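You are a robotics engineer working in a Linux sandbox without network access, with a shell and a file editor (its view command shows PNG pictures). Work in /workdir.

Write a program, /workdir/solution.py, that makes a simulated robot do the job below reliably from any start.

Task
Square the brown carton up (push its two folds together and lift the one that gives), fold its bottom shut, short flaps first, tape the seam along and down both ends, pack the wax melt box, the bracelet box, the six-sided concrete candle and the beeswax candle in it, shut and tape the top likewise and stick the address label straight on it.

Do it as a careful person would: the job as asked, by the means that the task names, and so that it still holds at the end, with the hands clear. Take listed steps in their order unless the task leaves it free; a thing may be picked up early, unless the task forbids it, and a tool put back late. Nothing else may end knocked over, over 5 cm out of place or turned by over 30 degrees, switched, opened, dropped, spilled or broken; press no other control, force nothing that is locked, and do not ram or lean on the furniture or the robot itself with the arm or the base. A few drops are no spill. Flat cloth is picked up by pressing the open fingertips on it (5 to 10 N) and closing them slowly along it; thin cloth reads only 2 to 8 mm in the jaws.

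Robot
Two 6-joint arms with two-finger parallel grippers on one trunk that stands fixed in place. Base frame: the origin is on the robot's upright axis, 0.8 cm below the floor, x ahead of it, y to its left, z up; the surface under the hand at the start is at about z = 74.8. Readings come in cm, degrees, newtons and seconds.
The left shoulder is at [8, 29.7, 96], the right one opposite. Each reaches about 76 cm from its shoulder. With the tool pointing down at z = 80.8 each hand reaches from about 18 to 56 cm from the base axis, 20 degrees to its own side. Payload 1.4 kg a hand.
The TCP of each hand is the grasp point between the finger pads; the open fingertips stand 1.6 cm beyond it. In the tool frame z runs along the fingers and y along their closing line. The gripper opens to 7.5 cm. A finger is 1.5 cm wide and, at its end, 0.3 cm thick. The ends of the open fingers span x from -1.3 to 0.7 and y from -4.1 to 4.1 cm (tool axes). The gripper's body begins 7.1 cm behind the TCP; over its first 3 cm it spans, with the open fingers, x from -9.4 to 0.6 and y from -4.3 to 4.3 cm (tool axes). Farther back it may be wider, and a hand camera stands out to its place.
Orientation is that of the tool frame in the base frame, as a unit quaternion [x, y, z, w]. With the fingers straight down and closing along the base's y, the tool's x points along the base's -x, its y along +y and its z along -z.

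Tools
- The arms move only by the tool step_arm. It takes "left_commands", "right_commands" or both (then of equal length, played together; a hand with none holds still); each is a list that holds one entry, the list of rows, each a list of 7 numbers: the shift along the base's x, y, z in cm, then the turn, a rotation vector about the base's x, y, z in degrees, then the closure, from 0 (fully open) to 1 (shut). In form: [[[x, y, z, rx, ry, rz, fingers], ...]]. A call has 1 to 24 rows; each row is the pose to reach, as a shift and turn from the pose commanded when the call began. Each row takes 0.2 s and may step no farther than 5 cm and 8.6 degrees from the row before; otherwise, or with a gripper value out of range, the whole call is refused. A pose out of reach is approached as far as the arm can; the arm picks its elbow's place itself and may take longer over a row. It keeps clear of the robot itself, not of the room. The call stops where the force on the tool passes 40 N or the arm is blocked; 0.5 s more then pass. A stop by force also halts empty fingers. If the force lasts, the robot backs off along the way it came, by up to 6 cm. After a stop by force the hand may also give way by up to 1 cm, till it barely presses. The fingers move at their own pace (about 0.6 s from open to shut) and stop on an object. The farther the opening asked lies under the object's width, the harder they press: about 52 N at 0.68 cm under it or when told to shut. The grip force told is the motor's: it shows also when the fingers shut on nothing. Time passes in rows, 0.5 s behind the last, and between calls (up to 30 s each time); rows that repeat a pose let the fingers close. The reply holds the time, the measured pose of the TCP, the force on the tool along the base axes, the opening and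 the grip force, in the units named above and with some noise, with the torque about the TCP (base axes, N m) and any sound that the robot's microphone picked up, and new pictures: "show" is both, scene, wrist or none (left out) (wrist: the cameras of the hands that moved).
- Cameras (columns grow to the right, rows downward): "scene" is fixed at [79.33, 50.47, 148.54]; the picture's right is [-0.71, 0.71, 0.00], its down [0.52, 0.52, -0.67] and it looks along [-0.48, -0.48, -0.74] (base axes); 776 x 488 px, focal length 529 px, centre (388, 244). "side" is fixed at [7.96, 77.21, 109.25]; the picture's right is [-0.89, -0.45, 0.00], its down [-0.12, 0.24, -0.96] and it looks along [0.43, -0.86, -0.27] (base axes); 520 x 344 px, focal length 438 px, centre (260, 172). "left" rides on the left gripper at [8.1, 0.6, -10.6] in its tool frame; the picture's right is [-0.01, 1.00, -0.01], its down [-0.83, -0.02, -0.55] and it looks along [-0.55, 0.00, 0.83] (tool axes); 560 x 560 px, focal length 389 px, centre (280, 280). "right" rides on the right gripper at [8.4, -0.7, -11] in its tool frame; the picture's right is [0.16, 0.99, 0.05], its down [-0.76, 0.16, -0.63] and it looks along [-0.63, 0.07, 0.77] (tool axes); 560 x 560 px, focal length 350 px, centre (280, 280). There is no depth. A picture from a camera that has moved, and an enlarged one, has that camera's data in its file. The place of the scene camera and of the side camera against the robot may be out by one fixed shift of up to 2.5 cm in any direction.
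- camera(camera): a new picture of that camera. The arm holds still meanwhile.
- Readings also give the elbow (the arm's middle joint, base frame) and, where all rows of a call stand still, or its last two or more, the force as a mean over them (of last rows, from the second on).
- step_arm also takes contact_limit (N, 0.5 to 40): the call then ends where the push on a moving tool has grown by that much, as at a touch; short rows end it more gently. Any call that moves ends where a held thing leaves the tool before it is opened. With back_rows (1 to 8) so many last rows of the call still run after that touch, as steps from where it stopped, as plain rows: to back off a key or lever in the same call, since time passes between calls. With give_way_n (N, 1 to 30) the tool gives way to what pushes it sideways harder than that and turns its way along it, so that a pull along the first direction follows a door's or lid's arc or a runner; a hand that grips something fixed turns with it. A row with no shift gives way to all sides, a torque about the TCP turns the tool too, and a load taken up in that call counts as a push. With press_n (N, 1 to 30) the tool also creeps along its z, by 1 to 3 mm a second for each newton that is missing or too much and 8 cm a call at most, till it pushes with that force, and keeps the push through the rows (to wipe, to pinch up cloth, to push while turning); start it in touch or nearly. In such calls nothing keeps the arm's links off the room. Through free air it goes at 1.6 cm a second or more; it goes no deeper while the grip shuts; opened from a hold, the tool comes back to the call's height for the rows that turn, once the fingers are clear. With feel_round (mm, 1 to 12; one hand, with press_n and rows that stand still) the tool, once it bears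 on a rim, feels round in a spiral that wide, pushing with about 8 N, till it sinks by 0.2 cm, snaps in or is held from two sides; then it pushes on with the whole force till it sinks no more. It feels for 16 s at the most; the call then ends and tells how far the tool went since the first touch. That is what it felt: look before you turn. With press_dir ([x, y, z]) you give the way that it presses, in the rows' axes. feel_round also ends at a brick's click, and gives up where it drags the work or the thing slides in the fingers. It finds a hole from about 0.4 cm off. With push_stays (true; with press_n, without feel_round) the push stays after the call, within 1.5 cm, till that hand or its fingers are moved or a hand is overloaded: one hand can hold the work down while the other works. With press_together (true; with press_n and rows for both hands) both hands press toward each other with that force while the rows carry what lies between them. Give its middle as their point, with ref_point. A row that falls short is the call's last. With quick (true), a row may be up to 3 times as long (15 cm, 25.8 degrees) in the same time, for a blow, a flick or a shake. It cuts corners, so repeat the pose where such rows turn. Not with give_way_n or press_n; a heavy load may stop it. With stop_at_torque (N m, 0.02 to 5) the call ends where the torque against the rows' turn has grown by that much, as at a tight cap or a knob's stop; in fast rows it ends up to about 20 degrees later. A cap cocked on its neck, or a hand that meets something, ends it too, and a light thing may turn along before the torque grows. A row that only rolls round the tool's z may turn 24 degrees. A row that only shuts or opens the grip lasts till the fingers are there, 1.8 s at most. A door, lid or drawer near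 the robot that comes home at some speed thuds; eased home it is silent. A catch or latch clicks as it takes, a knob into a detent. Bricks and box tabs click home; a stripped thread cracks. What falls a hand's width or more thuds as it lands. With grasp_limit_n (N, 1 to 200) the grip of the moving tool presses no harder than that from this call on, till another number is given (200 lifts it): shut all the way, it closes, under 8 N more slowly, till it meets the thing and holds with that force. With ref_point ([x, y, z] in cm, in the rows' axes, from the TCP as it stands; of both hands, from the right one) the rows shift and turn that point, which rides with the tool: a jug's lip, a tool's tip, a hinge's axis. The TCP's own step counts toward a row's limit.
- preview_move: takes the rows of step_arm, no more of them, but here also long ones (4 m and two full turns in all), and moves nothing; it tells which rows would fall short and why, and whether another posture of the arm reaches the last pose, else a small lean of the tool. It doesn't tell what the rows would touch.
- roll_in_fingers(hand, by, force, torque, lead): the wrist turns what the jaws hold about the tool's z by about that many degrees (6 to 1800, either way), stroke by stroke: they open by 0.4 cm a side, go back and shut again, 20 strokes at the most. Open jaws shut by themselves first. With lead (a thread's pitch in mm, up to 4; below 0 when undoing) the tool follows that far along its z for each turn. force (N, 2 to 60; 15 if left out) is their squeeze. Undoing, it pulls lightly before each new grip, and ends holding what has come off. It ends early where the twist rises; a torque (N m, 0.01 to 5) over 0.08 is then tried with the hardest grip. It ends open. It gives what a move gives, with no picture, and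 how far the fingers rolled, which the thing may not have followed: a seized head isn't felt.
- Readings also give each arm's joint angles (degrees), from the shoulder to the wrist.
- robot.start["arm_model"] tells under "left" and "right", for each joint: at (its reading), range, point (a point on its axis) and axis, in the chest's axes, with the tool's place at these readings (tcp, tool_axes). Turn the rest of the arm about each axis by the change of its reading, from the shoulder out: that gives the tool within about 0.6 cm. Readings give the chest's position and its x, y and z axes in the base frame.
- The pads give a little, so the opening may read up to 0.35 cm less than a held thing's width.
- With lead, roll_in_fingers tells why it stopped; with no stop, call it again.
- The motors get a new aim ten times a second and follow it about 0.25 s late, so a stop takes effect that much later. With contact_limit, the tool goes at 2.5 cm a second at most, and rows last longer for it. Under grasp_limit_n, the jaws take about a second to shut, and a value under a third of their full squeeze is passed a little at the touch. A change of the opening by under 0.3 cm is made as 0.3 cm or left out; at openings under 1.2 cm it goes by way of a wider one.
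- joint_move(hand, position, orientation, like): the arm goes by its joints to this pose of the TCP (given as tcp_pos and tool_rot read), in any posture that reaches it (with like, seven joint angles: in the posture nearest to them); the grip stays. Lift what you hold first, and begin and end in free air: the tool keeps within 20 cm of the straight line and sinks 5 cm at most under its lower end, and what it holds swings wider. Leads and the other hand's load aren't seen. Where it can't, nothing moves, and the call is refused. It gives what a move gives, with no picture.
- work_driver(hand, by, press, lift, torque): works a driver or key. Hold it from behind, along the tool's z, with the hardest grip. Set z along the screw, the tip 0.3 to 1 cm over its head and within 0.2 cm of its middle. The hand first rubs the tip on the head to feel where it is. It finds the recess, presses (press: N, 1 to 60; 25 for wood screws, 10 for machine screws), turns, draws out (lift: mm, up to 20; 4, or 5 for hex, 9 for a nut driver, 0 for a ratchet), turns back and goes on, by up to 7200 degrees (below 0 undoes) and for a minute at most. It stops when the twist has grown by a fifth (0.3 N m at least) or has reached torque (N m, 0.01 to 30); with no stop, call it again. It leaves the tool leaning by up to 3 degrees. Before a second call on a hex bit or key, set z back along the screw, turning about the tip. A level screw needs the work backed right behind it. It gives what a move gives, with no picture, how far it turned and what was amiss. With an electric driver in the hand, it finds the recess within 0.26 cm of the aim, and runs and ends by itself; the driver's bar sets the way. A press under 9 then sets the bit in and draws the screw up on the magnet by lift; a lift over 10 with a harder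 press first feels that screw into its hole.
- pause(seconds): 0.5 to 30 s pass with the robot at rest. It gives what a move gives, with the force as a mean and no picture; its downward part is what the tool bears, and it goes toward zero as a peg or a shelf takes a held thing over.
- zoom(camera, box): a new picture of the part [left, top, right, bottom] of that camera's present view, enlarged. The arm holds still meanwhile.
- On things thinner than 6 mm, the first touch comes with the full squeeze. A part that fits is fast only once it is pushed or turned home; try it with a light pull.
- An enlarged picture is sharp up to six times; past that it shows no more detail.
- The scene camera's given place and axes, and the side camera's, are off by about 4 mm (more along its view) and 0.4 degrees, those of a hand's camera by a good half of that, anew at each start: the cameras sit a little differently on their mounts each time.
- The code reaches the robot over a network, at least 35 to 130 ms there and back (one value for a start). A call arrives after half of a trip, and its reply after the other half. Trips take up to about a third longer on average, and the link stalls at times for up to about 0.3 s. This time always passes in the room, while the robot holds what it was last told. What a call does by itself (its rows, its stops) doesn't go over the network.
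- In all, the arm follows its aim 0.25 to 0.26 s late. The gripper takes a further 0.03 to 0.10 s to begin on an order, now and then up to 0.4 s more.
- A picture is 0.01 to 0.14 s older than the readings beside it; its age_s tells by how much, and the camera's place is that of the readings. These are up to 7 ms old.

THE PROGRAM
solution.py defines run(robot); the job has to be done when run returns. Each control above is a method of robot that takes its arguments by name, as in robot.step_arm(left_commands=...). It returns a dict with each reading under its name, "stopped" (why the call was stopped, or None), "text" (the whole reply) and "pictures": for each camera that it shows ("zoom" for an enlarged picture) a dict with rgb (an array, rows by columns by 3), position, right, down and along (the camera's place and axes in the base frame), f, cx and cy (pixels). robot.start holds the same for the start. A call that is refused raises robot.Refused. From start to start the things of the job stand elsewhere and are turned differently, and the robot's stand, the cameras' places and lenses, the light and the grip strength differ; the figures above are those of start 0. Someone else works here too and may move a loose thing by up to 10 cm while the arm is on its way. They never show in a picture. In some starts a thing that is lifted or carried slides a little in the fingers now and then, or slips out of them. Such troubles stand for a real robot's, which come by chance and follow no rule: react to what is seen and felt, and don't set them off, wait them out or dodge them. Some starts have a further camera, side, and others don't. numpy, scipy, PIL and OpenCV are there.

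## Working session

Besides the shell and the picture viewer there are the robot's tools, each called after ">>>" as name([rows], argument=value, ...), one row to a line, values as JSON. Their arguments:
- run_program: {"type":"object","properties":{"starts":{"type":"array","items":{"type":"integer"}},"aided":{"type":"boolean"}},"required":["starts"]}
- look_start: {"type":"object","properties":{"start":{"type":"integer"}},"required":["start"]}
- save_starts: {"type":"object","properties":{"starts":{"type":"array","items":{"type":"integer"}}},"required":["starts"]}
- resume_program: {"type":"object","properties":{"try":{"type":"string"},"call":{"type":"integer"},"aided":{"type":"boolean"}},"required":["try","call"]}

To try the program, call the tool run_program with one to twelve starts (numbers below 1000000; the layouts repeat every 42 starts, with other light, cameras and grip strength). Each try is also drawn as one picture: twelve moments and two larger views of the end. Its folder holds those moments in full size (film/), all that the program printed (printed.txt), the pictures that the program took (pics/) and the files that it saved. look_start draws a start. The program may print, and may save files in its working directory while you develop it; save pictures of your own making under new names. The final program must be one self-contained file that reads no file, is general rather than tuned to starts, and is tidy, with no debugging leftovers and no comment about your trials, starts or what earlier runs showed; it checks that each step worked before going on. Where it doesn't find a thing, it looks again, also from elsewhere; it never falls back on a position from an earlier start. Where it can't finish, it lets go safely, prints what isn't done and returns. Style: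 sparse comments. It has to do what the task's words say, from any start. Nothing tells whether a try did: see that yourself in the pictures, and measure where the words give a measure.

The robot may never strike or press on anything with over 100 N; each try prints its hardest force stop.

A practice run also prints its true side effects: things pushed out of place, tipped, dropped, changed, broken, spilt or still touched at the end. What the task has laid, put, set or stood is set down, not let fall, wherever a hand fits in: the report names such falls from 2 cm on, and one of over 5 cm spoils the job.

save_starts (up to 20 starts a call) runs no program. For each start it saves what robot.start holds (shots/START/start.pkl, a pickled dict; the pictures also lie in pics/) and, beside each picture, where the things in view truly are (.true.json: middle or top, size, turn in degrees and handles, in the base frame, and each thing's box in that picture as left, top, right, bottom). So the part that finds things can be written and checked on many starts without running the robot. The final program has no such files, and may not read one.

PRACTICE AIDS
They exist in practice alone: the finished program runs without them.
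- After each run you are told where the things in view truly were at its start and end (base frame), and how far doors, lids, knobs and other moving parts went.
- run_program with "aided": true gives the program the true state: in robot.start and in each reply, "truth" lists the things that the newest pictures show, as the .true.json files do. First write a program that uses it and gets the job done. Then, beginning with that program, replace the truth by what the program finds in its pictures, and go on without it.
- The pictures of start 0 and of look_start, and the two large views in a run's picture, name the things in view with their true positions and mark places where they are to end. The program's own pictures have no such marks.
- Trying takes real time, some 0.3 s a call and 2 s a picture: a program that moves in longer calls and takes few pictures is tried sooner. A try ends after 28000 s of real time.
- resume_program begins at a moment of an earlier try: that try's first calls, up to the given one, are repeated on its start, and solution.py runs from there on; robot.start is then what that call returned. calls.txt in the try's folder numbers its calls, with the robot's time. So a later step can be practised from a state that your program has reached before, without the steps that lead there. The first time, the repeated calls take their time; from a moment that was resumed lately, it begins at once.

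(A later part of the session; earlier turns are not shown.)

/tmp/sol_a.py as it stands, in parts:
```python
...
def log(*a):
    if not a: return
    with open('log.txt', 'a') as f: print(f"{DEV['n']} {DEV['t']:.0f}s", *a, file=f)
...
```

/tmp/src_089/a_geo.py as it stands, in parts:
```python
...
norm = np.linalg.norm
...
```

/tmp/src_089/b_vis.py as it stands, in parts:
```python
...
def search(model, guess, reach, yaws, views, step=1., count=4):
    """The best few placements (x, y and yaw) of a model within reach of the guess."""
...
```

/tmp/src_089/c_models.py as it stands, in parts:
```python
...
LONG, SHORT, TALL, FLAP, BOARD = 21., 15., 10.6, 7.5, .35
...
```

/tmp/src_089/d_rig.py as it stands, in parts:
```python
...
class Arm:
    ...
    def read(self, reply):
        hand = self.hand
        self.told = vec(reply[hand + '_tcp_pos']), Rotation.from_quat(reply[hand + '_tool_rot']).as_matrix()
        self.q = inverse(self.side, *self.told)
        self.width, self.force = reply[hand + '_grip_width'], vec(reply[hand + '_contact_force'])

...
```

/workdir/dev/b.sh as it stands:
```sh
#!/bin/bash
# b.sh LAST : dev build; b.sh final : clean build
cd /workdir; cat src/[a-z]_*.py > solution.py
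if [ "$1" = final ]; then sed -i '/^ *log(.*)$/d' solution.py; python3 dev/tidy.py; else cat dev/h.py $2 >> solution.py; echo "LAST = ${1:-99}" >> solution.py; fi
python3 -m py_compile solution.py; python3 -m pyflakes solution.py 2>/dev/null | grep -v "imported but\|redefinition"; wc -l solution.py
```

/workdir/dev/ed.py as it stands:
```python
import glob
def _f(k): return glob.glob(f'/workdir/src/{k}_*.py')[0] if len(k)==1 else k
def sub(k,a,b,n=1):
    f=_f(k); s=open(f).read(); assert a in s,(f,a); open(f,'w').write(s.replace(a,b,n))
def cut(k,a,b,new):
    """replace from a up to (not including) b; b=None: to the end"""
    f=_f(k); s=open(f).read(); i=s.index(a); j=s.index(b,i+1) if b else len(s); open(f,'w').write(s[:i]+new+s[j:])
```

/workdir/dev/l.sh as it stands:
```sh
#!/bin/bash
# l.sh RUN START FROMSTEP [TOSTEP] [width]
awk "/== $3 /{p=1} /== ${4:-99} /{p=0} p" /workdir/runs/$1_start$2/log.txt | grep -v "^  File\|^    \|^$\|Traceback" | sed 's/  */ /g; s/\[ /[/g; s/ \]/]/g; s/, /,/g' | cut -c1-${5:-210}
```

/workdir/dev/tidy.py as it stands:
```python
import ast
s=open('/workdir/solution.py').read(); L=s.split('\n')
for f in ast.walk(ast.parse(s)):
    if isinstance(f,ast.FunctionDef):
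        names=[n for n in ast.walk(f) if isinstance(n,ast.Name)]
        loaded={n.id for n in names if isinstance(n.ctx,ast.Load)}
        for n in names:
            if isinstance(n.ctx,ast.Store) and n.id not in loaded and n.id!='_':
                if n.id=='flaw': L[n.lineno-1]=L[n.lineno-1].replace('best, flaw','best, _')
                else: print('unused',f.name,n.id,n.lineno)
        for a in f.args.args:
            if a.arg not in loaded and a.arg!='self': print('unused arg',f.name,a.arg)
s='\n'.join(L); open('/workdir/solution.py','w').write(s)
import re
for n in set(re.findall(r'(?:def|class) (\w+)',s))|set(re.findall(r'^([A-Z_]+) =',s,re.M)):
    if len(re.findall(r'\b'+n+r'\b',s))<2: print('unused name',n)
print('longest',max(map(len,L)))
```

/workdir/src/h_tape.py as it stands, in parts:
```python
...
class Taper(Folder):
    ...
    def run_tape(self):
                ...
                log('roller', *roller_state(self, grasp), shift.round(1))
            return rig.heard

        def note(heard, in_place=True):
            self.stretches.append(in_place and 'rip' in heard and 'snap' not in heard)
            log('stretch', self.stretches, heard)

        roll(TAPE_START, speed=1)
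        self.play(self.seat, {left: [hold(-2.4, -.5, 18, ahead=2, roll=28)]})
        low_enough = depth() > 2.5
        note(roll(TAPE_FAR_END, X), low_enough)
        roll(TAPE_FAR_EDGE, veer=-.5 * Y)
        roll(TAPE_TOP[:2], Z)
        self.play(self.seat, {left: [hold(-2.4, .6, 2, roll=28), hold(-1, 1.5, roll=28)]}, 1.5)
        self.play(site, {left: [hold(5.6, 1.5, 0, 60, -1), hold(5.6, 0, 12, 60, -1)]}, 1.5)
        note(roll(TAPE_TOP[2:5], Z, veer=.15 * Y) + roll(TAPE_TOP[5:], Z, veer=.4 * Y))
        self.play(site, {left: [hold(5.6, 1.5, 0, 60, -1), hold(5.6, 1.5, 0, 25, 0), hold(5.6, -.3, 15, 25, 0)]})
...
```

```bash
cd /workdir && grep " rev " runs/089_start118/log.txt; dev/l.sh 091 124 14 15 260 | grep -v "look:\|settle\|roller\|roll:" | sed -E 's/B[-0-9,]+ //' | cut -c1-200| head -70; for x in "091 145" "090 133"; do echo $x; dev/l.sh $x 5 6 200 | grep -v "look:" | sed -E 's/ T[-0-9,]+ *$//' | grep -B14 -A3 TROUBLE; done
```

```text
41 64s rev 0.3555167929724485 0.5938033105821254 [0.59 0.44 0.54 0.49 0.53 0.46 0.68 0.68 0.61 0.63 0.65 0.71 0.6 ]
513 1025s == 14 tape
517 1032s run_tape:1935 L[46. -4.4 84.7] F[-9 8 38] w0.00 m21 C[41.9,4.8,80.2] y33 t90 w89/91 T90,90,90,89 
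520 1037s stretch [True] ripriprip
526 1048s run_tape:1940 L[45.9 -3.4 87.1] F[2 -2 -4] w0.00 m19 gap1.3 C[41.9,4.8,80.2] y33 t90 w89/91 T90,90,90,90 
527 1050s run_tape:1941 L[43. 2.1 85.8] F[-1 -1 14] w0.00 m18 C[41.9,4.8,80.2] y33 t90 w89/- T90,90,90,90 
533 1064s stretch [True,False] snap,ripriprip
534 1068s run_tape:1943 L[42.6 3.2 84.9] F[-6 4 27] w0.00 m20 C[41.9,4.8,80.2] y33 t90 w89/- T90,90,90,90 
540 1077s stretch [True,False,True] ripriprip,
545 1088s run_tape:1954 L[39.6 8.9 91.7] F[7 -3 0] w0.00 m42 C[41.9,4.8,80.2] y33 t90 w89/- T90,90,90,90 
547 1094s put:1274 R[40.7 -36.8 81.1] F[-3 -1 -2] w2.18 m17 C[41.9,4.8,80.2] y33 t90 w89/- T90,90,90,90 
549 1094s inhand tape gun 0.33 [-0.1 -0. -0.1 0. 1.7 -0.4] ERR[-0.2 0.1 1.3] -16
550 1096s put:1276 R[41. -37.9 77.4] F[-1 1 8] w2.18 m27 C[41.9,4.8,80.2] y33 t90 w89/- T90,90,90,90 
551 1098s release:1212 R[41. -37.9 77.5] F[0 0 0] w4.99 m27 C[41.9,4.8,80.2] y33 t90 w89/- T90,90,90,90 
552 1100s put:1278 R[40.8 -37.4 81.8] F[0 0 -4] w4.99 m28 C[41.9,4.8,80.2] y33 t90 w89/- T90,90,90,90 
552 1100s !!TROUBLE the tape did not run off in one piece
557 1105s watch 0.54 [46.2 -1.4 74.6 33.8 90.5 90. 90. 90. 90. 90.] ERR[0. 0.1 0.1] 1 C[41.9,4.8,80.2] y33 t90 w89/91 T90,90,90,90
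557 1105s strip 0.5672268907563025 [-0.08 -0.09 0.] -0.1527642710193362
558 1109s stand_by:797 R[28.1 -42.5 101.3] F[3 0 1] w4.99 m21 C[41.9,4.8,80.2] y33 t90 w89/91 T90,90,90,90 
559 1112s prepare_to_tape_again:1990 L[46.3 -4. 87.4] F[0 0 4] w0.00 m22 C[41.9,4.8,80.2] y33 t90 w89/91 T90,90,90,90 
562 1113s see tape gun 0.71 [44.05 -41.74 77.54 286.92 0. 0. 1.] ERR(old)[-0.1 -0. -0.1] -0
563 1117s pick:1232 R[40.5 -37.4 81.2] F[0 0 2] w4.99 m31 C[41.9,4.8,80.2] y33 t90 w89/91 T90,90,90,90 
564 1117s see tape gun 0.56 [44.2 -41.81 77.54 286.67 0. 0. 1.] ERR[0.1 -0.1 -0.1] -0
564 1117s see tape gun 0.64 [44.14 -41.77 77.54 286.7 0. 0. 1.] ERR[0. -0.1 -0.1] -0
565 1120s pick:1238 R[40.8 -37.7 75.8] F[0 1 3] w4.99 m29 C[41.9,4.8,80.2] y33 t90 w89/91 T90,90,90,90 
565 1120s down 0.07231522956651304
566 1120s see tape gun 0.52 [44.1 -41.79 77.54 287.07 0. 0. 1.] ERR[-0. -0.1 -0.1] 0
567 1122s take:1201 R[40.8 -37.8 75.7] F[-3 2 2] w2.18 m29 C[41.9,4.8,80.2] y33 t90 w89/91 T90,90,90,90 
568 1124s pick:1244 R[40.9 -37.5 81.6] F[0 0 -8] w2.18 m32 C[41.9,4.8,80.2] y33 t90 w89/91 T90,90,90,90 
570 1132s take_gun:1903 R[46.6 0.5 103.2] F[-9 -1 -6] w2.18 m22 C[41.9,4.8,80.2] y33 t90 w89/91 T90,90,90,90 
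572 1132s inhand tape gun 0.6 [-0.3 -0.1 -0.3 -0. 2.3 -0.4] ERR[-0.3 0.3 0.3] -31
576 1140s run_tape:1935 !!STOP stopped in row 14 (left hand): the force on the tool passed its limit at 43 N (the readings are from after the stop); the commanded pose is now the measured one L[46.4 -
576 1140s !!TROUBLE stopped in row 14 (left hand): the force on the tool passed its limit at 43 N (the readings are from after the stop); the commanded pose is now the measured one
577 1143s withdraw:2362 R[52.6 7.6 105.2] F[-12 -6 -8] w2.18 m11 C[42.4,4.3,80.2] y33 t90 w89/91 T90,90,90,90 
578 1145s withdraw:2362 L[43. -1. 91.1] F[3 -4 -4] w0.00 m11 C[42.4,4.3,80.2] y33 t90 w89/91 T90,90,90,90 
581 1154s put:1274 R[41.6 -37.6 81.] F[1 1 -3] w2.18 m14 C[42.4,4.3,80.2] y33 t90 w89/91 T90,90,90,90 
583 1154s inhand tape gun 0.44 [0.2 -0.1 -0.1 -0.1 1.3 -0.4] ERR[-0.2 -0.1 -0.7] -17
584 1156s put:1276 R[41. -37.5 76.1] F[-1 -1 -1] w2.18 m28 C[42.4,4.3,80.2] y33 t90 w89/91 T90,90,90,90 
585 1157s release:1212 R[41.6 -38.3 76.8] F[3 1 -2] w4.99 m28 C[42.4,4.3,80.2] y33 t90 w89/91 T90,90,90,90 
586 1158s put:1278 R[41.2 -37.9 81.5] F[0 0 -4] w4.99 m30 C[42.4,4.3,80.2] y33 t90 w89/91 T90,90,90,90 
592 1166s watch 0.58 [46.7 -2. 74.6 34.1 90.5 90. 90. 90. 90. 90.] ERR[-0.1 0. 0.1] 1 C[42.4,4.3,80.2] y33 t90 w89/91 T90,90,90,90
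593 1171s lower_right_flap:1821 R[46.7 -9. 89.5] F[-9 -2 -2] w0.00 m12 C[42.4,4.3,80.2] y33 t90 w89/91 T90,90,90,90 
594 1175s lower_right_flap:1822 R[45.7 -7.2 85.4] F[-1 -3 23] w0.00 m20 C[42.4,4.3,80.2] y33 t90 w89/91 T90,90,90,90 
597 1177s watch 0.56 [46.8 -1.8 74.6 33.6 90.5 90. 90. 90. 90. 90.] ERR[0.1 0.3 0.1] 1 C[42.4,4.3,80.2] y33 t90 w89/91 T90,90,90,90
598 1180s fold_left_flap:1830 L[39.4 6.8 91.8] F[4 -2 0] w0.00 m13 C[42.4,4.3,80.2] y33 t90 w89/91 T90,90,90,90 
599 1186s fold_left_flap:1832 L[46.1 -3.9 88.9] F[-4 4 4] w0.00 m18 gap1.0 C[42.4,4.3,80.2] y33 t90 w89/91 T90,90,90,90 
600 1190s fold_left_flap:1835 L[46.6 -4.7 85.4] F[-2 2 18] w0.00 m24 gap1.2 C[42.4,4.3,80.2] y33 t90 w89/91 T90,90,90,90 
601 1194s fold_left_flap:1836 R[47.2 -11.2 95.2] F[9 -1 2] w0.00 m14 C[42.4,4.3,80.2] y33 t90 w89/91 T90,90,90,90 
602 1195s fold_left_flap:1837 L[46.4 -4.8 85.4] F[-3 2 20] w0.00 m22 C[42.4,4.3,80.2] y33 t90 w89/91 T90,90,90,90 
605 1197s watch 0.53 [46.9 -2.4 74.6 34. 90.5 90. 90. 90. 90. 90.] ERR[0.2 -0.4 0.1] 1 C[42.4,4.3,80.2] y33 t90 w89/91 T90,90,90,90
608 1200s see tape gun 0.68 [44.13 -41.96 77.54 283.64 0. 0. 1.] ERR(old)[-0.1 -0.2 -0.1] -0
609 1204s pick:1232 R[40.9 -37.4 81.2] F[-2 0 1] w4.97 m31 C[42.4,4.3,80.2] y33 t90 w89/91 T90,90,90,90 
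610 1204s see tape gun 0.57 [44.32 -42.19 77.54 283.73 0. 0. 1.] ERR[0.1 -0.4 -0.1] -0
610 1204s see tape gun 0.64 [44.17 -42.05 77.54 283.52 0. 0. 1.] ERR[-0. -0.3 -0.1] -0
611 1208s pick:1238 R[41. -37.6 75.7] F[0 0 3] w4.97 m32 C[42.4,4.3,80.2] y33 t90 w89/91 T90,90,90,90 
611 1208s down 0.019284368225825688
612 1208s see tape gun 0.5 [44.15 -41.93 77.54 283.97 0. 0. 1.] ERR[-0.1 -0.1 -0.1] -0
613 1209s take:1201 R[41. -37.7 75.7] F[-1 0 4] w2.18 m32 C[42.4,4.3,80.2] y33 t90 w89/91 T90,90,90,90 
614 1211s pick:1244 R[41.4 -37.5 81.5] F[0 0 -8] w2.18 m35 C[42.4,4.3,80.2] y33 t90 w89/91 T90,90,90,90 
616 1218s take_gun:1903 R[46.9 -0.3 103.] F[-11 0 -5] w2.18 m21 C[42.4,4.3,80.2] y33 t90 w89/91 T90,90,90,90 
618 1218s inhand tape gun 0.62 [-0.2 -0.1 0.1 0. 0. -0.3] ERR[0.1 -0.3 0.2] -32
622 1225s run_tape:1935 L[46.3 -4.6 84.7] F[-5 3 32] w0.04 m22 C[42.4,4.3,80.2] y33 t90 w89/91 T90,90,90,90 
625 1230s stretch [True] riprip
631 1241s run_tape:1940 L[46.1 -3.5 87.4] F[3 -3 -5] w0.00 m20 gap1.4 C[42.4,4.3,80.2] y33 t90 w89/91 T90,90,90,90 
632 1244s run_tape:1941 L[43.2 1.6 85.8] F[-2 0 16] w0.00 m19 gap2.6 C[42.4,4.3,80.2] y33 t90 w89/- T90,90,90,90 
638 1257s stretch [True,True] ripripripripriprip
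639 1262s run_tape:1943 L[43. 2.7 84.9] F[-4 4 26] w0.00 m22 C[42.4,4.3,80.2] y33 t90 w89/- T90,90,90,90 rip
645 1270s stretch [True,True,True] ripriprip,
650 1282s run_tape:1954 L[40. 8.2 91.7] F[6 -5 0] w0.00 m42 C[42.5,4.3,80.2] y33 t90 w89/- T90,90,90,90 
652 1290s put:1274 R[41.3 -37.7 80.8] F[0 0 -1] w2.18 m13 C[42.5,4.3,80.2] y33 t90 w89/- T90,90,90,90 
654 1290s inhand tape gun 0.58 [0. 0. -0. -0.1 1.6 -0.3] ERR[-0.1 0.2 0.2] -14
091 145
194 383s plough_right_flap:1789 L[38.7 4.7 90.6] F[0 0 3] w6.79 m11 C[44.2,4.5,86.8] y-149 t90 w88/92 B92,92,20,0
195 385s plough_right_flap:1790 L[40.3 2.2 90.5] F[-4 4 2] w6.79 m16 C[44.3,4.2,86.8] y-148 t90 w88/92 B92,92,20,0
196 387s plough_right_flap:1791 R[49.3 -14.1 98.3] F[-10 1 -3] w0.00 m20 C[44.3,4.2,86.8] y-148 t90 w88/92 B92,92,20,0
197 390s plough_right_flap:1792 R[47.6 -9.6 97.] F[2 -6 1] w0.00 m26 C[44.1,4.6,86.8] y-148 t89 w91/89 B92,92,20,15
198 395s plough_right_flap:1793 R[45.2 -7.7 92.3] F[-5 3 11] w0.00 m43 C[44.5,3.9,86.8] y-148 t90 w-/92 B92,92,20,90
199 396s plough_right_flap:1794 L[38.9 5.3 91.9] F[5 -4 -2] w6.79 m10 C[44.5,3.9,86.8] y-148 t90 w-/92 B92,92,20,90
200 400s plough_right_flap:1795 R[45.9 -7.6 92.] F[1 -2 24] w0.00 m10 C[44.3,4.9,86.8] y-147 t90 w-/90 B92,92,20,90
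203 404s watch 0.61 [48.5 -1.7 74. 33.2 89.2 20. 87.3 83.6 86.9 0.] ERR[0.1 -0.1 0.] 0 C[44.3,4.9,86.8] y-147 t90 w90/90 B92,92,20,90
204 408s fold_left_flap:1830 L[41.2 6.8 98.5] F[-1 0 2] w0.00 m24 C[44.3,4.9,86.8] y-147 t90 w90/90 B92,92,20,90
205 414s fold_left_flap:1832 L[48.3 -4.1 96.8] F[-6 4 5] w0.00 m28 gap1.2 C[46.1,2.7,86.8] y-148 t91 w90/90 B92,92,56,90
206 419s fold_left_flap:1835 L[50.1 -6.9 91.5] F[0 0 16] w0.00 m39 gap0.0 C[45.7,3.2,86.8] y-148 t91 w90/90 B98,100,87,91
207 422s fold_left_flap:1836 R[49.2 -14.1 101.7] F[9 0 3] w0.00 m1 C[45.8,3.1,86.8] y-148 t91 w90/90 B99,100,87,91
208 424s fold_left_flap:1837 L[49.9 -7.1 91.6] F[1 -1 21] w0.00 m36 C[45.7,3.2,86.8] y-148 t91 w90/90 B98,97,91,88
211 426s watch 0.54 [49.8 -3.5 74. 32.8 88.6 91.5 92.8 76.4 108.1 0.] ERR[0.1 -0.1 0.] 1 C[45.7,3.2,86.8] y-148 t91 w90/90 B98,97,91,88
211 426s !!TROUBLE the long flaps are not shut
212 431s withdraw:2362 L[46.9 -2.2 101.9] F[4 -4 -2] w0.00 m31 C[45.1,4.2,86.8] y-148 t90 w89/91 B92,92,53,54
217 436s watch 0.57 [49.1 -2.3 74. 32. 89.2 53.1 92. 53.1 91.4 0.] ERR[0. 0.1 0.] 0 C[45.1,4.2,86.8] y-148 t90 w89/91 B92,92,53,54
218 439s lower_right_flap:1821 R[49.5 -10.2 98.3] F[-11 -3 -5] w0.00 m-1 C[45.1,4.2,86.8] y-148 t90 w89/91 B92,92,53,54
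090 133
214 408s plough_right_flap:1789 L[37.8 4.6 89.9] F[-2 1 3] w6.70 m5 C[42.6,4.4,86.4] y-149 t90 w88/92 B92,92,20,-0
215 409s plough_right_flap:1790 L[39.1 2.2 89.9] F[-3 4 2] w6.70 m11 C[42.8,4.0,86.4] y-148 t90 w88/92 B92,92,20,-0
216 412s plough_right_flap:1791 R[48.4 -14.5 97.6] F[2 1 2] w0.00 m17 C[42.8,4.0,86.4] y-148 t90 w88/92 B92,92,20,-0
217 415s plough_right_flap:1792 R[46.4 -9.6 96.6] F[7 -6 3] w0.00 m23 C[42.7,4.5,86.4] y-149 t89 w91/89 B92,92,20,15
218 420s plough_right_flap:1793 R[44. -7.5 91.9] F[-4 4 11] w0.00 m41 C[43.3,3.7,86.4] y-148 t90 w-/92 B92,92,20,90
219 421s plough_right_flap:1794 L[37.6 5.2 91.4] F[5 -3 -2] w6.70 m5 C[43.3,3.7,86.4] y-148 t90 w-/92 B92,92,20,90
220 425s plough_right_flap:1795 R[44.6 -7.5 91.6] F[-2 -3 24] w0.00 m6 C[42.9,4.8,86.4] y-147 t90 w-/91 B92,92,20,90
223 429s watch 0.57 [47.1 -1.9 73.5 33.8 88.6 19.8 91.9 91.7 87.4 0.] ERR[0.1 -0.2 -0.1] 1 C[42.9,4.8,86.4] y-147 t90 w89/91 B92,92,20,90
224 433s fold_left_flap:1830 L[39.8 6.6 97.9] F[-2 1 0] w0.00 m21 C[42.9,4.8,86.4] y-147 t90 w89/91 B92,92,20,90
225 438s fold_left_flap:1832 L[46.8 -4.2 96.1] F[-6 4 5] w0.00 m22 gap0.9 C[43.9,3.2,86.4] y-147 t91 w89/91 B92,92,59,90
226 443s fold_left_flap:1835 L[48.3 -6.5 91.4] F[-2 2 17] w0.00 m29 gap0.2 C[43.5,3.8,86.4] y-147 t90 w89/91 B96,100,86,91
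227 447s fold_left_flap:1836 R[47.5 -13.5 101.4] F[10 0 4] w0.00 m-2 C[43.6,3.8,86.4] y-147 t90 w89/91 B96,100,86,91
228 448s fold_left_flap:1837 L[48.1 -6.7 91.4] F[-1 0 21] w0.00 m27 C[43.6,3.8,86.4] y-147 t90 w89/91 B96,94,91,89
231 452s watch 0.52 [47.4 -3. 73.5 33.4 88.8 89.8 92.1 52.1 105.3 0.] ERR[-0.3 -0.3 -0.1] 0 C[43.6,3.8,86.4] y-147 t90 w89/91 B96,94,91,89
231 452s !!TROUBLE the long flaps are not shut
232 457s withdraw:2362 L[45.1 1.2 98.9] F[6 -4 -1] w0.00 m16 C[42.8,6.9,86.4] y-150 t90 w89/91 B92,92,53,54
237 461s watch 0.55 [46.7 0. 73.5 30.7 88.7 53.3 93.7 54.2 90.2 0.] ERR[0.1 -0.2 -0.1] 1 C[42.8,6.9,86.4] y-150 t90 w89/91 B92,92,53,54
238 465s lower_right_flap:1821 R[46.9 -7.9 97.8] F[-11 -3 -5] w0.00 m-2 C[42.8,6.9,86.4] y-150 t90 w89/91 B92,92,53,54
```

```bash
cd /workdir && cat > /tmp/st.py <<'E'
import re,glob,numpy as np,collections
S=collections.defaultdict(list)
for f in sorted(glob.glob('runs/089_start*/log.txt')+glob.glob('runs/09*_start*/log.txt')):
    run=f.split('/')[1]; step=-1; off=1 if run.startswith('089') else 0
    for l in open(f):
        m=re.search(r'== (\d+) ',l)
        if m: step=int(m[1])
        m=re.match(r' *\d+ +\d+s +(\w+):(\d+) ',l)
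        if m:
            for h,F in re.findall(r'([LR])\[[^]]*\] F\[([^]]*)\]',l):
                S[step,m[1],int(m[2])+off,h].append(np.linalg.norm(np.array(F.split(),float)))
for k,v in sorted(S.items()):
    if max(v)>27: print(k,len(v),np.percentile(v,[0,50,90,100]).round())
E
python3 /tmp/st.py
```

```text
(2, 'break_open', 1599, 'L') 38 [ 2. 23. 25. 27.]
(5, 'lower_right_flap', 1822, 'R') 3 [24. 25. 27. 27.]
(5, 'plough_right_flap', 1795, 'R') 36 [20. 24. 26. 27.]
(7, 'run_tape', 1935, 'L') 37 [26. 30. 31. 32.]
(7, 'run_tape', 1943, 'L') 37 [23. 26. 26. 27.]
(12, 'lower_right_flap', 1822, 'R') 34 [21. 23. 25. 27.]
(14, 'run_tape', 1935, 'L') 37 [11. 30. 36. 40.]
(14, 'run_tape', 1943, 'L') 36 [25. 27. 28. 32.]
```

```bash
cd /workdir && cat > /tmp/e.py <<'E'
exec(open('/workdir/dev/ed.py').read())
sub('h',"hold(-2.4, -.5, 18, ahead=2, roll=28)","hold(-2.4, -.5, 14 if rim < TALL + 2 else 18, ahead=2, roll=28)")
E
python3 /tmp/e.py; dev/b.sh; df -h /workdir | tail -1
```

```text
2516 solution.py
/dev/vda        252G   19G   63G  23% /
```

>>> run_program(starts=[140,125,147,148,149,150,152,153,154,155,156,157], aided=true)

```text
start 140: the program ran to its end; ended at 1237 s after 612 calls; force stops 0; side effects: none; picture: runs/092_start140/film.png
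truly, at the start (base frame, cm): brown carton middle [35.3, 4.8, 74.8], turned -86.0 degrees; wax melt box middle [58.3, 13.4, 75.8], turned -3.0 degrees; brown carton inside top [30.6, 4.4, 82.4], turned -86.0 degrees; bracelet box middle [45.9, 27.5, 76.0], turned 102.0 degrees; six-sided concrete candle middle [31.4, 29.8, 76.7], turned 82.0 degrees; beeswax candle middle [39.4, 43.0, 78.3], turned 68.0 degrees; address label middle [41.3, -48.3, 82.1], turned -92.0 degrees; brown carton back bottom flap middle [27.3, -10.8, 75.7], turned to 0.0 degrees (shut 90.0, open 0.0); brown carton front bottom flap middle [26.2, 4.1, 74.8], turned to 0.0 degrees (shut 90.0, open 0.0); brown carton right bottom flap middle [27.9, -13.8, 75.0], turned to -0.0 degrees (shut 90.0, open 0.0); brown carton back wall middle [36.4, -10.2, 75.7], turned to 178.0 degrees (shut 90.0, open 0.0); brown carton left bottom flap middle [26.4, 7.2, 75.4], turned to 0.0 degrees (shut 90.0, open 0.0); brown carton right wall middle [36.6, -13.2, 75.0], turned to 2.0 degrees (shut 90.0, open 0.0); brown carton left wall middle [35.1, 7.8, 75.4], turned to 2.0 degrees (shut 90.0, open 0.0); brown carton back top flap middle [45.5, -9.5, 75.7], turned to 0.0 degrees (shut 90.0, open 0.0); brown carton right top flap middle [45.3, -12.6, 75.0], turned to -0.0 degrees (shut 90.0, open 0.0)
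truly, at the end (base frame, cm): brown carton middle [43.3, 4.3, 80.1], turned 36.0 degrees; wax melt box middle [52.6, 1.9, 76.5], turned -143.0 degrees; brown carton inside top [47.8, -1.9, 75.4], turned 36.0 degrees; bracelet box middle [52.6, 2.2, 79.2], turned 36.0 degrees; six-sided concrete candle middle [42.7, -7.3, 77.4], turned 17.0 degrees; beeswax candle middle [46.3, -1.1, 78.7], turned 92.0 degrees; address label middle [47.9, -5.5, 85.6], turned -54.0 degrees; label feeder middle [43.9, -48.3, 78.3], turned -92.0 degrees; red tape gun middle [47.9, -31.7, 77.5], turned -1.0 degrees; brown carton left wall middle [39.1, -8.1, 80.1], turned to 89.9 degrees (shut 90.0, open 0.0); brown carton left top flap middle [42.2, -5.9, 85.0], turned to 90.0 degrees (shut 90.0, open 0.0)
truly, parts that move: brown carton back bottom flap turns from 90 (shut) to 0 (open) degrees: 0 at the start, -11.9 to 90.9 on the way, 90 at the end; brown carton front bottom flap turns from 90 (shut) to 0 (open) degrees: 0 at the start, 0 to 90.8 on the way, 90 at the end; brown carton right bottom flap turns from 90 (shut) to 0 (open) degrees: -0 at the start, -0 to 152.9 on the way, 89.7 at the end; brown carton back wall turns from 90 (shut) to 0 (open) degrees: 178 at the start, 46.5 to 178 on the way, 90.1 at the end; brown carton left bottom flap turns from 90 (shut) to 0 (open) degrees: 0 at the start, 0 to 151.1 on the way, 89.7 at the end; brown carton right wall turns from 90 (shut) to 0 (open) degrees: 2 at the start, 2 to 133.5 on the way, 89.9 at the end; brown carton left wall turns from 90 (shut) to 0 (open) degrees: 2 at the start, 2 to 133.5 on the way, 89.9 at the end; brown carton back top flap turns from 90 (shut) to 0 (open) degrees: 0 at the start, -1.8 to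 90.3 on the way, 90.3 at the end
cpu 82 s, 347 MB

start 125: the program ran to its end; ended at 1359 s after 657 calls; force stops 0; side effects: none; picture: runs/092_start125/film.png
truly, at the start (base frame, cm): brown carton middle [44.2, 11.3, 74.6], turned -89.0 degrees; wax melt box middle [51.9, 39.9, 75.8], turned 97.0 degrees; brown carton inside top [39.5, 11.2, 82.3], turned -89.0 degrees; bracelet box middle [63.0, 33.4, 76.0], turned -134.0 degrees; six-sided concrete candle middle [38.9, 44.1, 76.6], turned -11.0 degrees; beeswax candle middle [44.0, 38.3, 78.3], turned -59.0 degrees; address label middle [60.4, -41.1, 81.9], turned -112.0 degrees; brown carton back bottom flap middle [35.4, -3.9, 75.5], turned to 0.0 degrees (shut 90.0, open 0.0); brown carton right bottom flap middle [35.9, -6.9, 74.9], turned to -0.0 degrees (shut 90.0, open 0.0); brown carton front bottom flap middle [35.1, 11.1, 74.6], turned to 0.0 degrees (shut 90.0, open 0.0); brown carton left bottom flap middle [35.4, 14.1, 75.3], turned to 0.0 degrees (shut 90.0, open 0.0); brown carton back wall middle [44.6, -3.7, 75.5], turned to 178.0 degrees (shut 90.0, open 0.0); brown carton right wall middle [44.6, -6.7, 74.9], turned to 2.0 degrees (shut 90.0, open 0.0); brown carton left wall middle [44.2, 14.3, 75.3], turned to 2.0 degrees (shut 90.0, open 0.0); brown carton back top flap middle [53.7, -3.5, 75.5], turned to 0.0 degrees (shut 90.0, open 0.0); brown carton right top flap middle [53.4, -6.5, 74.9], turned to -0.0 degrees (shut 90.0, open 0.0)
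truly, at the end (base frame, cm): brown carton middle [43.0, 5.5, 79.9], turned 35.0 degrees; wax melt box middle [52.0, 2.6, 76.5], turned -144.0 degrees; brown carton inside top [47.5, -0.7, 75.2], turned 35.0 degrees; bracelet box middle [52.0, 2.5, 79.3], turned 36.0 degrees; six-sided concrete candle middle [42.3, -6.4, 77.3], turned -55.0 degrees; beeswax candle middle [45.6, -0.1, 78.8], turned -34.0 degrees; address label middle [47.5, -4.1, 85.4], turned -56.0 degrees; red tape gun middle [51.6, -25.7, 77.3], turned 17.0 degrees; brown carton left wall middle [38.8, -6.9, 79.9], turned to 89.8 degrees (shut 90.0, open 0.0); label feeder middle [62.9, -42.1, 78.2], turned -112.0 degrees; brown carton left top flap middle [41.9, -4.7, 84.8], turned to 90.0 degrees (shut 90.0, open 0.0)
truly, parts that move: brown carton back bottom flap turns from 90 (shut) to 0 (open) degrees: 0 at the start, -12.6 to 90.9 on the way, 90 at the end; brown carton right bottom flap turns from 90 (shut) to 0 (open) degrees: -0 at the start, -0 to 153.6 on the way, 89.7 at the end; brown carton front bottom flap turns from 90 (shut) to 0 (open) degrees: 0 at the start, 0 to 90.9 on the way, 90 at the end; brown carton left bottom flap turns from 90 (shut) to 0 (open) degrees: 0 at the start, 0 to 151.6 on the way, 89.7 at the end; brown carton back wall turns from 90 (shut) to 0 (open) degrees: 178 at the start, 45.9 to 178 on the way, 90.2 at the end; brown carton right wall turns from 90 (shut) to 0 (open) degrees: 2 at the start, 2 to 134.1 on the way, 89.8 at the end; brown carton left wall turns from 90 (shut) to 0 (open) degrees: 2 at the start, 2 to 134.1 on the way, 89.8 at the end; brown carton back top flap turns from 90 (shut) to 0 (open) degrees: 0 at the start, -5.7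 to 90.3 on the way, 90.3 at the end
cpu 85 s, 348 MB

start 147: the program ran to its end; ended at 1323 s after 631 calls; force stops 0; side effects: none; picture: runs/092_start147/film.png
truly, at the start (base frame, cm): brown carton middle [32.7, 16.4, 73.7], turned -92.0 degrees; wax melt box middle [35.4, 31.9, 74.9], turned 161.0 degrees; brown carton inside top [28.0, 16.6, 81.3], turned -92.0 degrees; bracelet box middle [47.9, 40.3, 75.1], turned 161.0 degrees; six-sided concrete candle middle [37.5, 41.4, 75.5], turned -77.0 degrees; beeswax candle middle [56.3, 25.8, 77.1], turned 109.0 degrees; address label middle [41.4, -40.1, 81.0], turned -120.0 degrees; brown carton back bottom flap middle [22.9, 1.8, 74.6], turned to 0.0 degrees (shut 90.0, open 0.0); brown carton back wall middle [32.0, 1.4, 74.6], turned to 178.0 degrees (shut 90.0, open 0.0); brown carton back top flap middle [41.2, 1.1, 74.6], turned to 0.0 degrees (shut 90.0, open 0.0); brown carton left bottom flap middle [24.1, 19.8, 74.3], turned to 0.0 degrees (shut 90.0, open 0.0); brown carton left wall middle [32.8, 19.4, 74.3], turned to 2.0 degrees (shut 90.0, open 0.0); brown carton front bottom flap middle [23.5, 16.8, 73.7], turned to 0.0 degrees (shut 90.0, open 0.0); brown carton front top flap middle [41.8, 16.0, 73.7], turned to 0.0 degrees (shut 90.0, open 0.0); brown carton left top flap middle [41.5, 19.1, 74.3], turned to 0.0 degrees (shut 90.0, open 0.0); red tape gun middle [52.2, -19.4, 76.4], turned 26.0 degrees
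truly, at the end (base frame, cm): brown carton middle [44.8, 4.3, 79.0], turned 35.0 degrees; wax melt box middle [54.8, 0.8, 75.6], turned -143.0 degrees; brown carton inside top [49.2, -1.9, 74.3], turned 35.0 degrees; bracelet box middle [54.5, 1.0, 78.5], turned 36.0 degrees; six-sided concrete candle middle [44.2, -7.5, 76.2], turned -56.0 degrees; beeswax candle middle [46.9, -1.6, 77.6], turned -50.0 degrees; address label middle [49.6, -5.7, 84.5], turned -55.0 degrees; label feeder middle [43.6, -41.4, 77.2], turned -120.0 degrees; red tape gun middle [49.2, -22.9, 76.4], turned -5.0 degrees; brown carton left wall middle [40.7, -8.1, 79.0], turned to 88.9 degrees (shut 90.0, open 0.0); brown carton left top flap middle [43.7, -5.8, 83.9], turned to 89.9 degrees (shut 90.0, open 0.0)
truly, parts that move: brown carton back bottom flap turns from 90 (shut) to 0 (open) degrees: 0 at the start, -10.7 to 90.6 on the way, 90 at the end; brown carton back wall turns from 90 (shut) to 0 (open) degrees: 178 at the start, 50.5 to 178 on the way, 91.1 at the end; brown carton back top flap turns from 90 (shut) to 0 (open) degrees: 0 at the start, -5.7 to 90.3 on the way, 90.2 at the end; brown carton left bottom flap turns from 90 (shut) to 0 (open) degrees: 0 at the start, 0 to 149.3 on the way, 89.7 at the end; brown carton left wall turns from 90 (shut) to 0 (open) degrees: 2 at the start, 2 to 129.5 on the way, 88.9 at the end; brown carton front bottom flap turns from 90 (shut) to 0 (open) degrees: 0 at the start, -1.7 to 90.5 on the way, 90 at the end; brown carton front top flap turns from 90 (shut) to 0 (open) degrees: 0 at the start, -3.5 to 90.3 on the way, 90.2 at the end; brown carton left top flap turns from 90 (shut) to 0 (open) degrees: 0 at the start,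 -108.6 to 97.9 on the way, 89.9 at the end
cpu 90 s, 347 MB

start 148: the program ran to its end; ended at 1435 s after 715 calls; force stops 0; side effects: none; picture: runs/092_start148/film.png
truly, at the start (base frame, cm): brown carton middle [43.5, 17.3, 73.8], turned -2.0 degrees; wax melt box middle [36.0, 40.3, 74.9], turned 123.0 degrees; brown carton inside top [43.3, 12.6, 81.5], turned -2.0 degrees; bracelet box middle [62.1, 47.6, 75.1], turned 158.0 degrees; six-sided concrete candle middle [40.7, 58.5, 75.6], turned -95.0 degrees; beeswax candle middle [29.0, 30.7, 77.2], turned -48.0 degrees; address label middle [47.9, -39.2, 81.2], turned -58.0 degrees; brown carton left bottom flap middle [40.1, 8.7, 74.5], turned to 0.0 degrees (shut 90.0, open 0.0); brown carton front bottom flap middle [43.1, 8.2, 73.8], turned to 0.0 degrees (shut 90.0, open 0.0); red tape gun middle [44.1, -15.7, 76.5], turned 55.0 degrees; brown carton left wall middle [40.5, 17.5, 74.5], turned to 2.0 degrees (shut 90.0, open 0.0); brown carton left top flap middle [40.9, 26.2, 74.5], turned to 0.0 degrees (shut 90.0, open 0.0); brown carton back bottom flap middle [58.1, 7.6, 74.7], turned to 0.0 degrees (shut 90.0, open 0.0); brown carton front top flap middle [43.9, 26.5, 73.8], turned to 0.0 degrees (shut 90.0, open 0.0); brown carton back wall middle [58.5, 16.7, 74.7], turned to 178.0 degrees (shut 90.0, open 0.0)
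truly, at the end (base frame, cm): brown carton middle [44.5, 5.4, 79.1], turned 33.0 degrees; wax melt box middle [53.9, 2.4, 75.6], turned 32.0 degrees; brown carton inside top [48.7, -1.0, 74.4], turned 33.0 degrees; bracelet box middle [54.0, 2.8, 78.4], turned 33.0 degrees; six-sided concrete candle middle [43.4, -6.5, 76.4], turned -117.0 degrees; beeswax candle middle [46.5, -0.5, 77.7], turned -27.0 degrees; address label middle [48.9, -4.3, 84.6], turned -56.0 degrees; label feeder middle [50.1, -37.8, 77.4], turned -58.0 degrees; red tape gun middle [49.1, -22.0, 76.5], turned 25.0 degrees; brown carton left wall middle [39.9, -6.8, 79.1], turned to 89.0 degrees (shut 90.0, open 0.0); brown carton left top flap middle [43.0, -4.7, 84.1], turned to 89.9 degrees (shut 90.0, open 0.0)
truly, parts that move: brown carton left bottom flap turns from 90 (shut) to 0 (open) degrees: 0 at the start, 0 to 154.3 on the way, 89.7 at the end; brown carton front bottom flap turns from 90 (shut) to 0 (open) degrees: 0 at the start, 0 to 90.6 on the way, 90 at the end; brown carton left wall turns from 90 (shut) to 0 (open) degrees: 2 at the start, 2 to 135 on the way, 89 at the end; brown carton left top flap turns from 90 (shut) to 0 (open) degrees: 0 at the start, -108.3 to 97.4 on the way, 89.9 at the end; brown carton back bottom flap turns from 90 (shut) to 0 (open) degrees: 0 at the start, -12.9 to 90.7 on the way, 90 at the end; brown carton front top flap turns from 90 (shut) to 0 (open) degrees: 0 at the start, -1.2 to 90.3 on the way, 90.2 at the end; brown carton back wall turns from 90 (shut) to 0 (open) degrees: 178 at the start, 45 to 178 on the way, 91 at the end; brown carton back top flap turns from 90 (shut) to 0 (open) degrees: 0 at the start, -2.2 to 90.3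 on the way, 90.3 at the end
cpu 93 s, 348 MB

start 149: the program ran to its end; ended at 1269 s after 608 calls; force stops 0; side effects: none; picture: runs/092_start149/film.png
truly, at the start (base frame, cm): brown carton middle [37.3, 3.6, 75.2], turned -99.0 degrees; wax melt box middle [61.3, 12.8, 76.3], turned -77.0 degrees; brown carton inside top [32.6, 4.3, 82.8], turned -99.0 degrees; bracelet box middle [35.7, 40.9, 76.5], turned 148.0 degrees; six-sided concrete candle middle [30.7, 25.5, 77.1], turned -99.0 degrees; beeswax candle middle [53.5, 23.5, 78.7], turned 128.0 degrees; address label middle [44.6, -47.4, 82.5], turned -74.0 degrees; brown carton back bottom flap middle [25.9, -9.8, 76.1], turned to 0.0 degrees (shut 90.0, open 0.0); brown carton right bottom flap middle [25.8, -12.8, 75.4], turned to -0.0 degrees (shut 90.0, open 0.0); brown carton back wall middle [34.9, -11.2, 76.1], turned to 178.0 degrees (shut 90.0, open 0.0); brown carton front bottom flap middle [28.2, 5.0, 75.2], turned to 0.0 degrees (shut 90.0, open 0.0); brown carton left bottom flap middle [29.1, 7.9, 75.8], turned to 0.0 degrees (shut 90.0, open 0.0); brown carton right wall middle [34.5, -14.2, 75.4], turned to 2.0 degrees (shut 90.0, open 0.0); brown carton left wall middle [37.7, 6.6, 75.8], turned to 2.0 degrees (shut 90.0, open 0.0); brown carton back top flap middle [44.0, -12.6, 76.1], turned to 0.0 degrees (shut 90.0, open 0.0); brown carton front top flap middle [46.3, 2.2, 75.2], turned to 0.0 degrees (shut 90.0, open 0.0)
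truly, at the end (base frame, cm): brown carton middle [43.2, 4.7, 80.5], turned 34.0 degrees; wax melt box middle [52.6, 1.8, 77.0], turned 35.0 degrees; brown carton inside top [47.6, -1.6, 75.8], turned 34.0 degrees; bracelet box middle [52.7, 1.8, 79.7], turned 33.0 degrees; six-sided concrete candle middle [42.6, -7.1, 77.8], turned -114.0 degrees; beeswax candle middle [46.1, -0.9, 79.2], turned 93.0 degrees; address label middle [47.7, -4.9, 86.0], turned -54.0 degrees; label feeder middle [47.1, -46.7, 78.7], turned -74.0 degrees; red tape gun middle [49.2, -25.9, 77.9], turned -9.0 degrees; brown carton left wall middle [38.8, -7.7, 80.5], turned to 89.6 degrees (shut 90.0, open 0.0); brown carton left top flap middle [42.0, -5.5, 85.4], turned to 89.9 degrees (shut 90.0, open 0.0)
truly, parts that move: brown carton back bottom flap turns from 90 (shut) to 0 (open) degrees: 0 at the start, -12.6 to 90.9 on the way, 90 at the end; brown carton right bottom flap turns from 90 (shut) to 0 (open) degrees: -0 at the start, -0 to 153.8 on the way, 89.7 at the end; brown carton back wall turns from 90 (shut) to 0 (open) degrees: 178 at the start, 45.5 to 178 on the way, 90.4 at the end; brown carton front bottom flap turns from 90 (shut) to 0 (open) degrees: 0 at the start, 0 to 90.8 on the way, 90 at the end; brown carton left bottom flap turns from 90 (shut) to 0 (open) degrees: 0 at the start, 0 to 150.6 on the way, 89.7 at the end; brown carton right wall turns from 90 (shut) to 0 (open) degrees: 2 at the start, 2 to 134.5 on the way, 89.6 at the end; brown carton left wall turns from 90 (shut) to 0 (open) degrees: 2 at the start, 2 to 134.5 on the way, 89.6 at the end; brown carton back top flap turns from 90 (shut) to 0 (open) degrees: 0 at the start, -1.4 to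 90.3 on the way, 90.3 at the end
cpu 85 s, 347 MB

start 150: the program ran to its end; ended at 1317 s after 665 calls; force stops 0; side effects: none; picture: runs/092_start150/film.png
truly, at the start (base frame, cm): brown carton middle [48.4, 2.7, 74.3], turned -87.0 degrees; wax melt box middle [50.1, 20.7, 75.3], turned 47.0 degrees; brown carton inside top [43.7, 2.5, 81.9], turned -87.0 degrees; bracelet box middle [64.0, 27.3, 75.5], turned 81.0 degrees; six-sided concrete candle middle [43.8, 30.6, 76.4], turned 15.0 degrees; beeswax candle middle [39.2, 18.1, 78.1], turned 165.0 degrees; address label middle [55.6, -49.4, 81.6], turned -98.0 degrees; brown carton back bottom flap middle [39.9, -12.6, 75.2], turned to 0.0 degrees (shut 90.0, open 0.0); brown carton front bottom flap middle [39.3, 2.3, 74.3], turned to 0.0 degrees (shut 90.0, open 0.0); brown carton left bottom flap middle [39.5, 5.4, 74.9], turned to 0.0 degrees (shut 90.0, open 0.0); brown carton right bottom flap middle [40.4, -15.6, 74.5], turned to -0.0 degrees (shut 90.0, open 0.0); brown carton back wall middle [49.0, -12.2, 75.2], turned to 178.0 degrees (shut 90.0, open 0.0); brown carton left wall middle [48.2, 5.7, 74.9], turned to 2.0 degrees (shut 90.0, open 0.0); brown carton right wall middle [49.2, -15.3, 74.5], turned to 2.0 degrees (shut 90.0, open 0.0); brown carton back top flap middle [58.2, -11.8, 75.2], turned to 0.0 degrees (shut 90.0, open 0.0); brown carton front top flap middle [57.5, 3.1, 74.3], turned to 0.0 degrees (shut 90.0, open 0.0)
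truly, at the end (base frame, cm): brown carton middle [44.0, 5.9, 79.6], turned 34.0 degrees; wax melt box middle [54.0, 2.2, 76.1], turned -147.0 degrees; brown carton inside top [48.3, -0.5, 74.9], turned 34.0 degrees; bracelet box middle [54.4, 2.1, 78.8], turned -145.0 degrees; six-sided concrete candle middle [43.5, -5.6, 77.1], turned 4.0 degrees; address label middle [48.3, -4.0, 85.1], turned -56.0 degrees; red tape gun middle [50.4, -29.2, 77.0], turned -17.0 degrees; label feeder middle [58.2, -49.8, 77.8], turned -98.0 degrees
truly, parts that move: brown carton back bottom flap turns from 90 (shut) to 0 (open) degrees: 0 at the start, -12.5 to 90.8 on the way, 90 at the end; brown carton front bottom flap turns from 90 (shut) to 0 (open) degrees: 0 at the start, 0 to 90.6 on the way, 90 at the end; brown carton left bottom flap turns from 90 (shut) to 0 (open) degrees: 0 at the start, 0 to 153.7 on the way, 89.7 at the end; brown carton right bottom flap turns from 90 (shut) to 0 (open) degrees: -0 at the start, -0 to 149.8 on the way, 89.7 at the end; brown carton back wall turns from 90 (shut) to 0 (open) degrees: 178 at the start, 45 to 178 on the way, 91 at the end; brown carton left wall turns from 90 (shut) to 0 (open) degrees: 2 at the start, 2 to 135 on the way, 89 at the end; brown carton right wall turns from 90 (shut) to 0 (open) degrees: 2 at the start, 2 to 135 on the way, 89 at the end; brown carton back top flap turns from 90 (shut) to 0 (open) degrees: 0 at the start, -8.6 to 90.3 on the way, 90.3 at the end
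cpu 85 s, 347 MB

start 152: the program ran to its end; ended at 1332 s after 671 calls; force stops 0; side effects: none; picture: runs/092_start152/film.png
truly, at the start (base frame, cm): brown carton middle [51.8, 7.4, 74.9], turned -106.0 degrees; wax melt box middle [72.4, 8.8, 76.0], turned -123.0 degrees; brown carton inside top [47.3, 8.7, 82.5], turned -106.0 degrees; bracelet box middle [58.8, 34.1, 76.2], turned -170.0 degrees; six-sided concrete candle middle [48.4, 37.4, 77.0], turned 168.0 degrees; beeswax candle middle [47.4, 46.5, 78.8], turned 3.0 degrees; address label middle [53.5, -44.6, 82.2], turned -105.0 degrees; brown carton back bottom flap middle [38.9, -4.4, 75.8], turned to 0.0 degrees (shut 90.0, open 0.0); brown carton right bottom flap middle [38.4, -7.4, 75.1], turned to -0.0 degrees (shut 90.0, open 0.0); brown carton back wall middle [47.7, -7.0, 75.8], turned to 178.0 degrees (shut 90.0, open 0.0); brown carton right wall middle [46.8, -9.9, 75.1], turned to 2.0 degrees (shut 90.0, open 0.0); brown carton front bottom flap middle [43.0, 10.0, 74.9], turned to 0.0 degrees (shut 90.0, open 0.0); brown carton left bottom flap middle [44.3, 12.8, 75.5], turned to 0.0 degrees (shut 90.0, open 0.0); brown carton right top flap middle [55.2, -12.3, 75.1], turned to -0.0 degrees (shut 90.0, open 0.0); brown carton back top flap middle [56.4, -9.5, 75.8], turned to 0.0 degrees (shut 90.0, open 0.0); brown carton left wall middle [52.7, 10.3, 75.5], turned to 2.0 degrees (shut 90.0, open 0.0)
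truly, at the end (base frame, cm): brown carton middle [44.4, 4.6, 80.2], turned 34.0 degrees; wax melt box middle [53.8, 1.1, 76.7], turned 33.0 degrees; brown carton inside top [48.7, -1.8, 75.5], turned 34.0 degrees; bracelet box middle [53.8, 1.2, 79.4], turned 32.0 degrees; six-sided concrete candle middle [43.7, -6.7, 77.7], turned -177.0 degrees; beeswax candle middle [47.5, -1.2, 79.3], turned -140.0 degrees; address label middle [49.2, -5.1, 85.7], turned -56.0 degrees; label feeder middle [56.0, -45.2, 78.4], turned -105.0 degrees; brown carton left wall middle [39.9, -7.8, 80.2], turned to 89.6 degrees (shut 90.0, open 0.0); brown carton left top flap middle [43.0, -5.6, 85.1], turned to 90.0 degrees (shut 90.0, open 0.0)
truly, parts that move: brown carton back bottom flap turns from 90 (shut) to 0 (open) degrees: 0 at the start, -12.3 to 90.8 on the way, 90 at the end; brown carton right bottom flap turns from 90 (shut) to 0 (open) degrees: -0 at the start, -0 to 155.7 on the way, 89.7 at the end; brown carton back wall turns from 90 (shut) to 0 (open) degrees: 178 at the start, 48.2 to 178 on the way, 90.4 at the end; brown carton right wall turns from 90 (shut) to 0 (open) degrees: 2 at the start, 2 to 131.8 on the way, 89.6 at the end; brown carton front bottom flap turns from 90 (shut) to 0 (open) degrees: 0 at the start, -1.4 to 90.8 on the way, 90 at the end; brown carton left bottom flap turns from 90 (shut) to 0 (open) degrees: 0 at the start, 0 to 151.1 on the way, 89.7 at the end; brown carton right top flap turns from 90 (shut) to 0 (open) degrees: -0 at the start, -110.8 to 98.1 on the way, 90 at the end; brown carton back top flap turns from 90 (shut) to 0 (open) degrees: 0 at the start, -6.3 to 90.3 on the way, 90.3 at the end
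cpu 100 s, 347 MB

start 153: the program ran to its end; ended at 1936 s after 967 calls; force stops 0; side effects: none; picture: runs/092_start153/film.png
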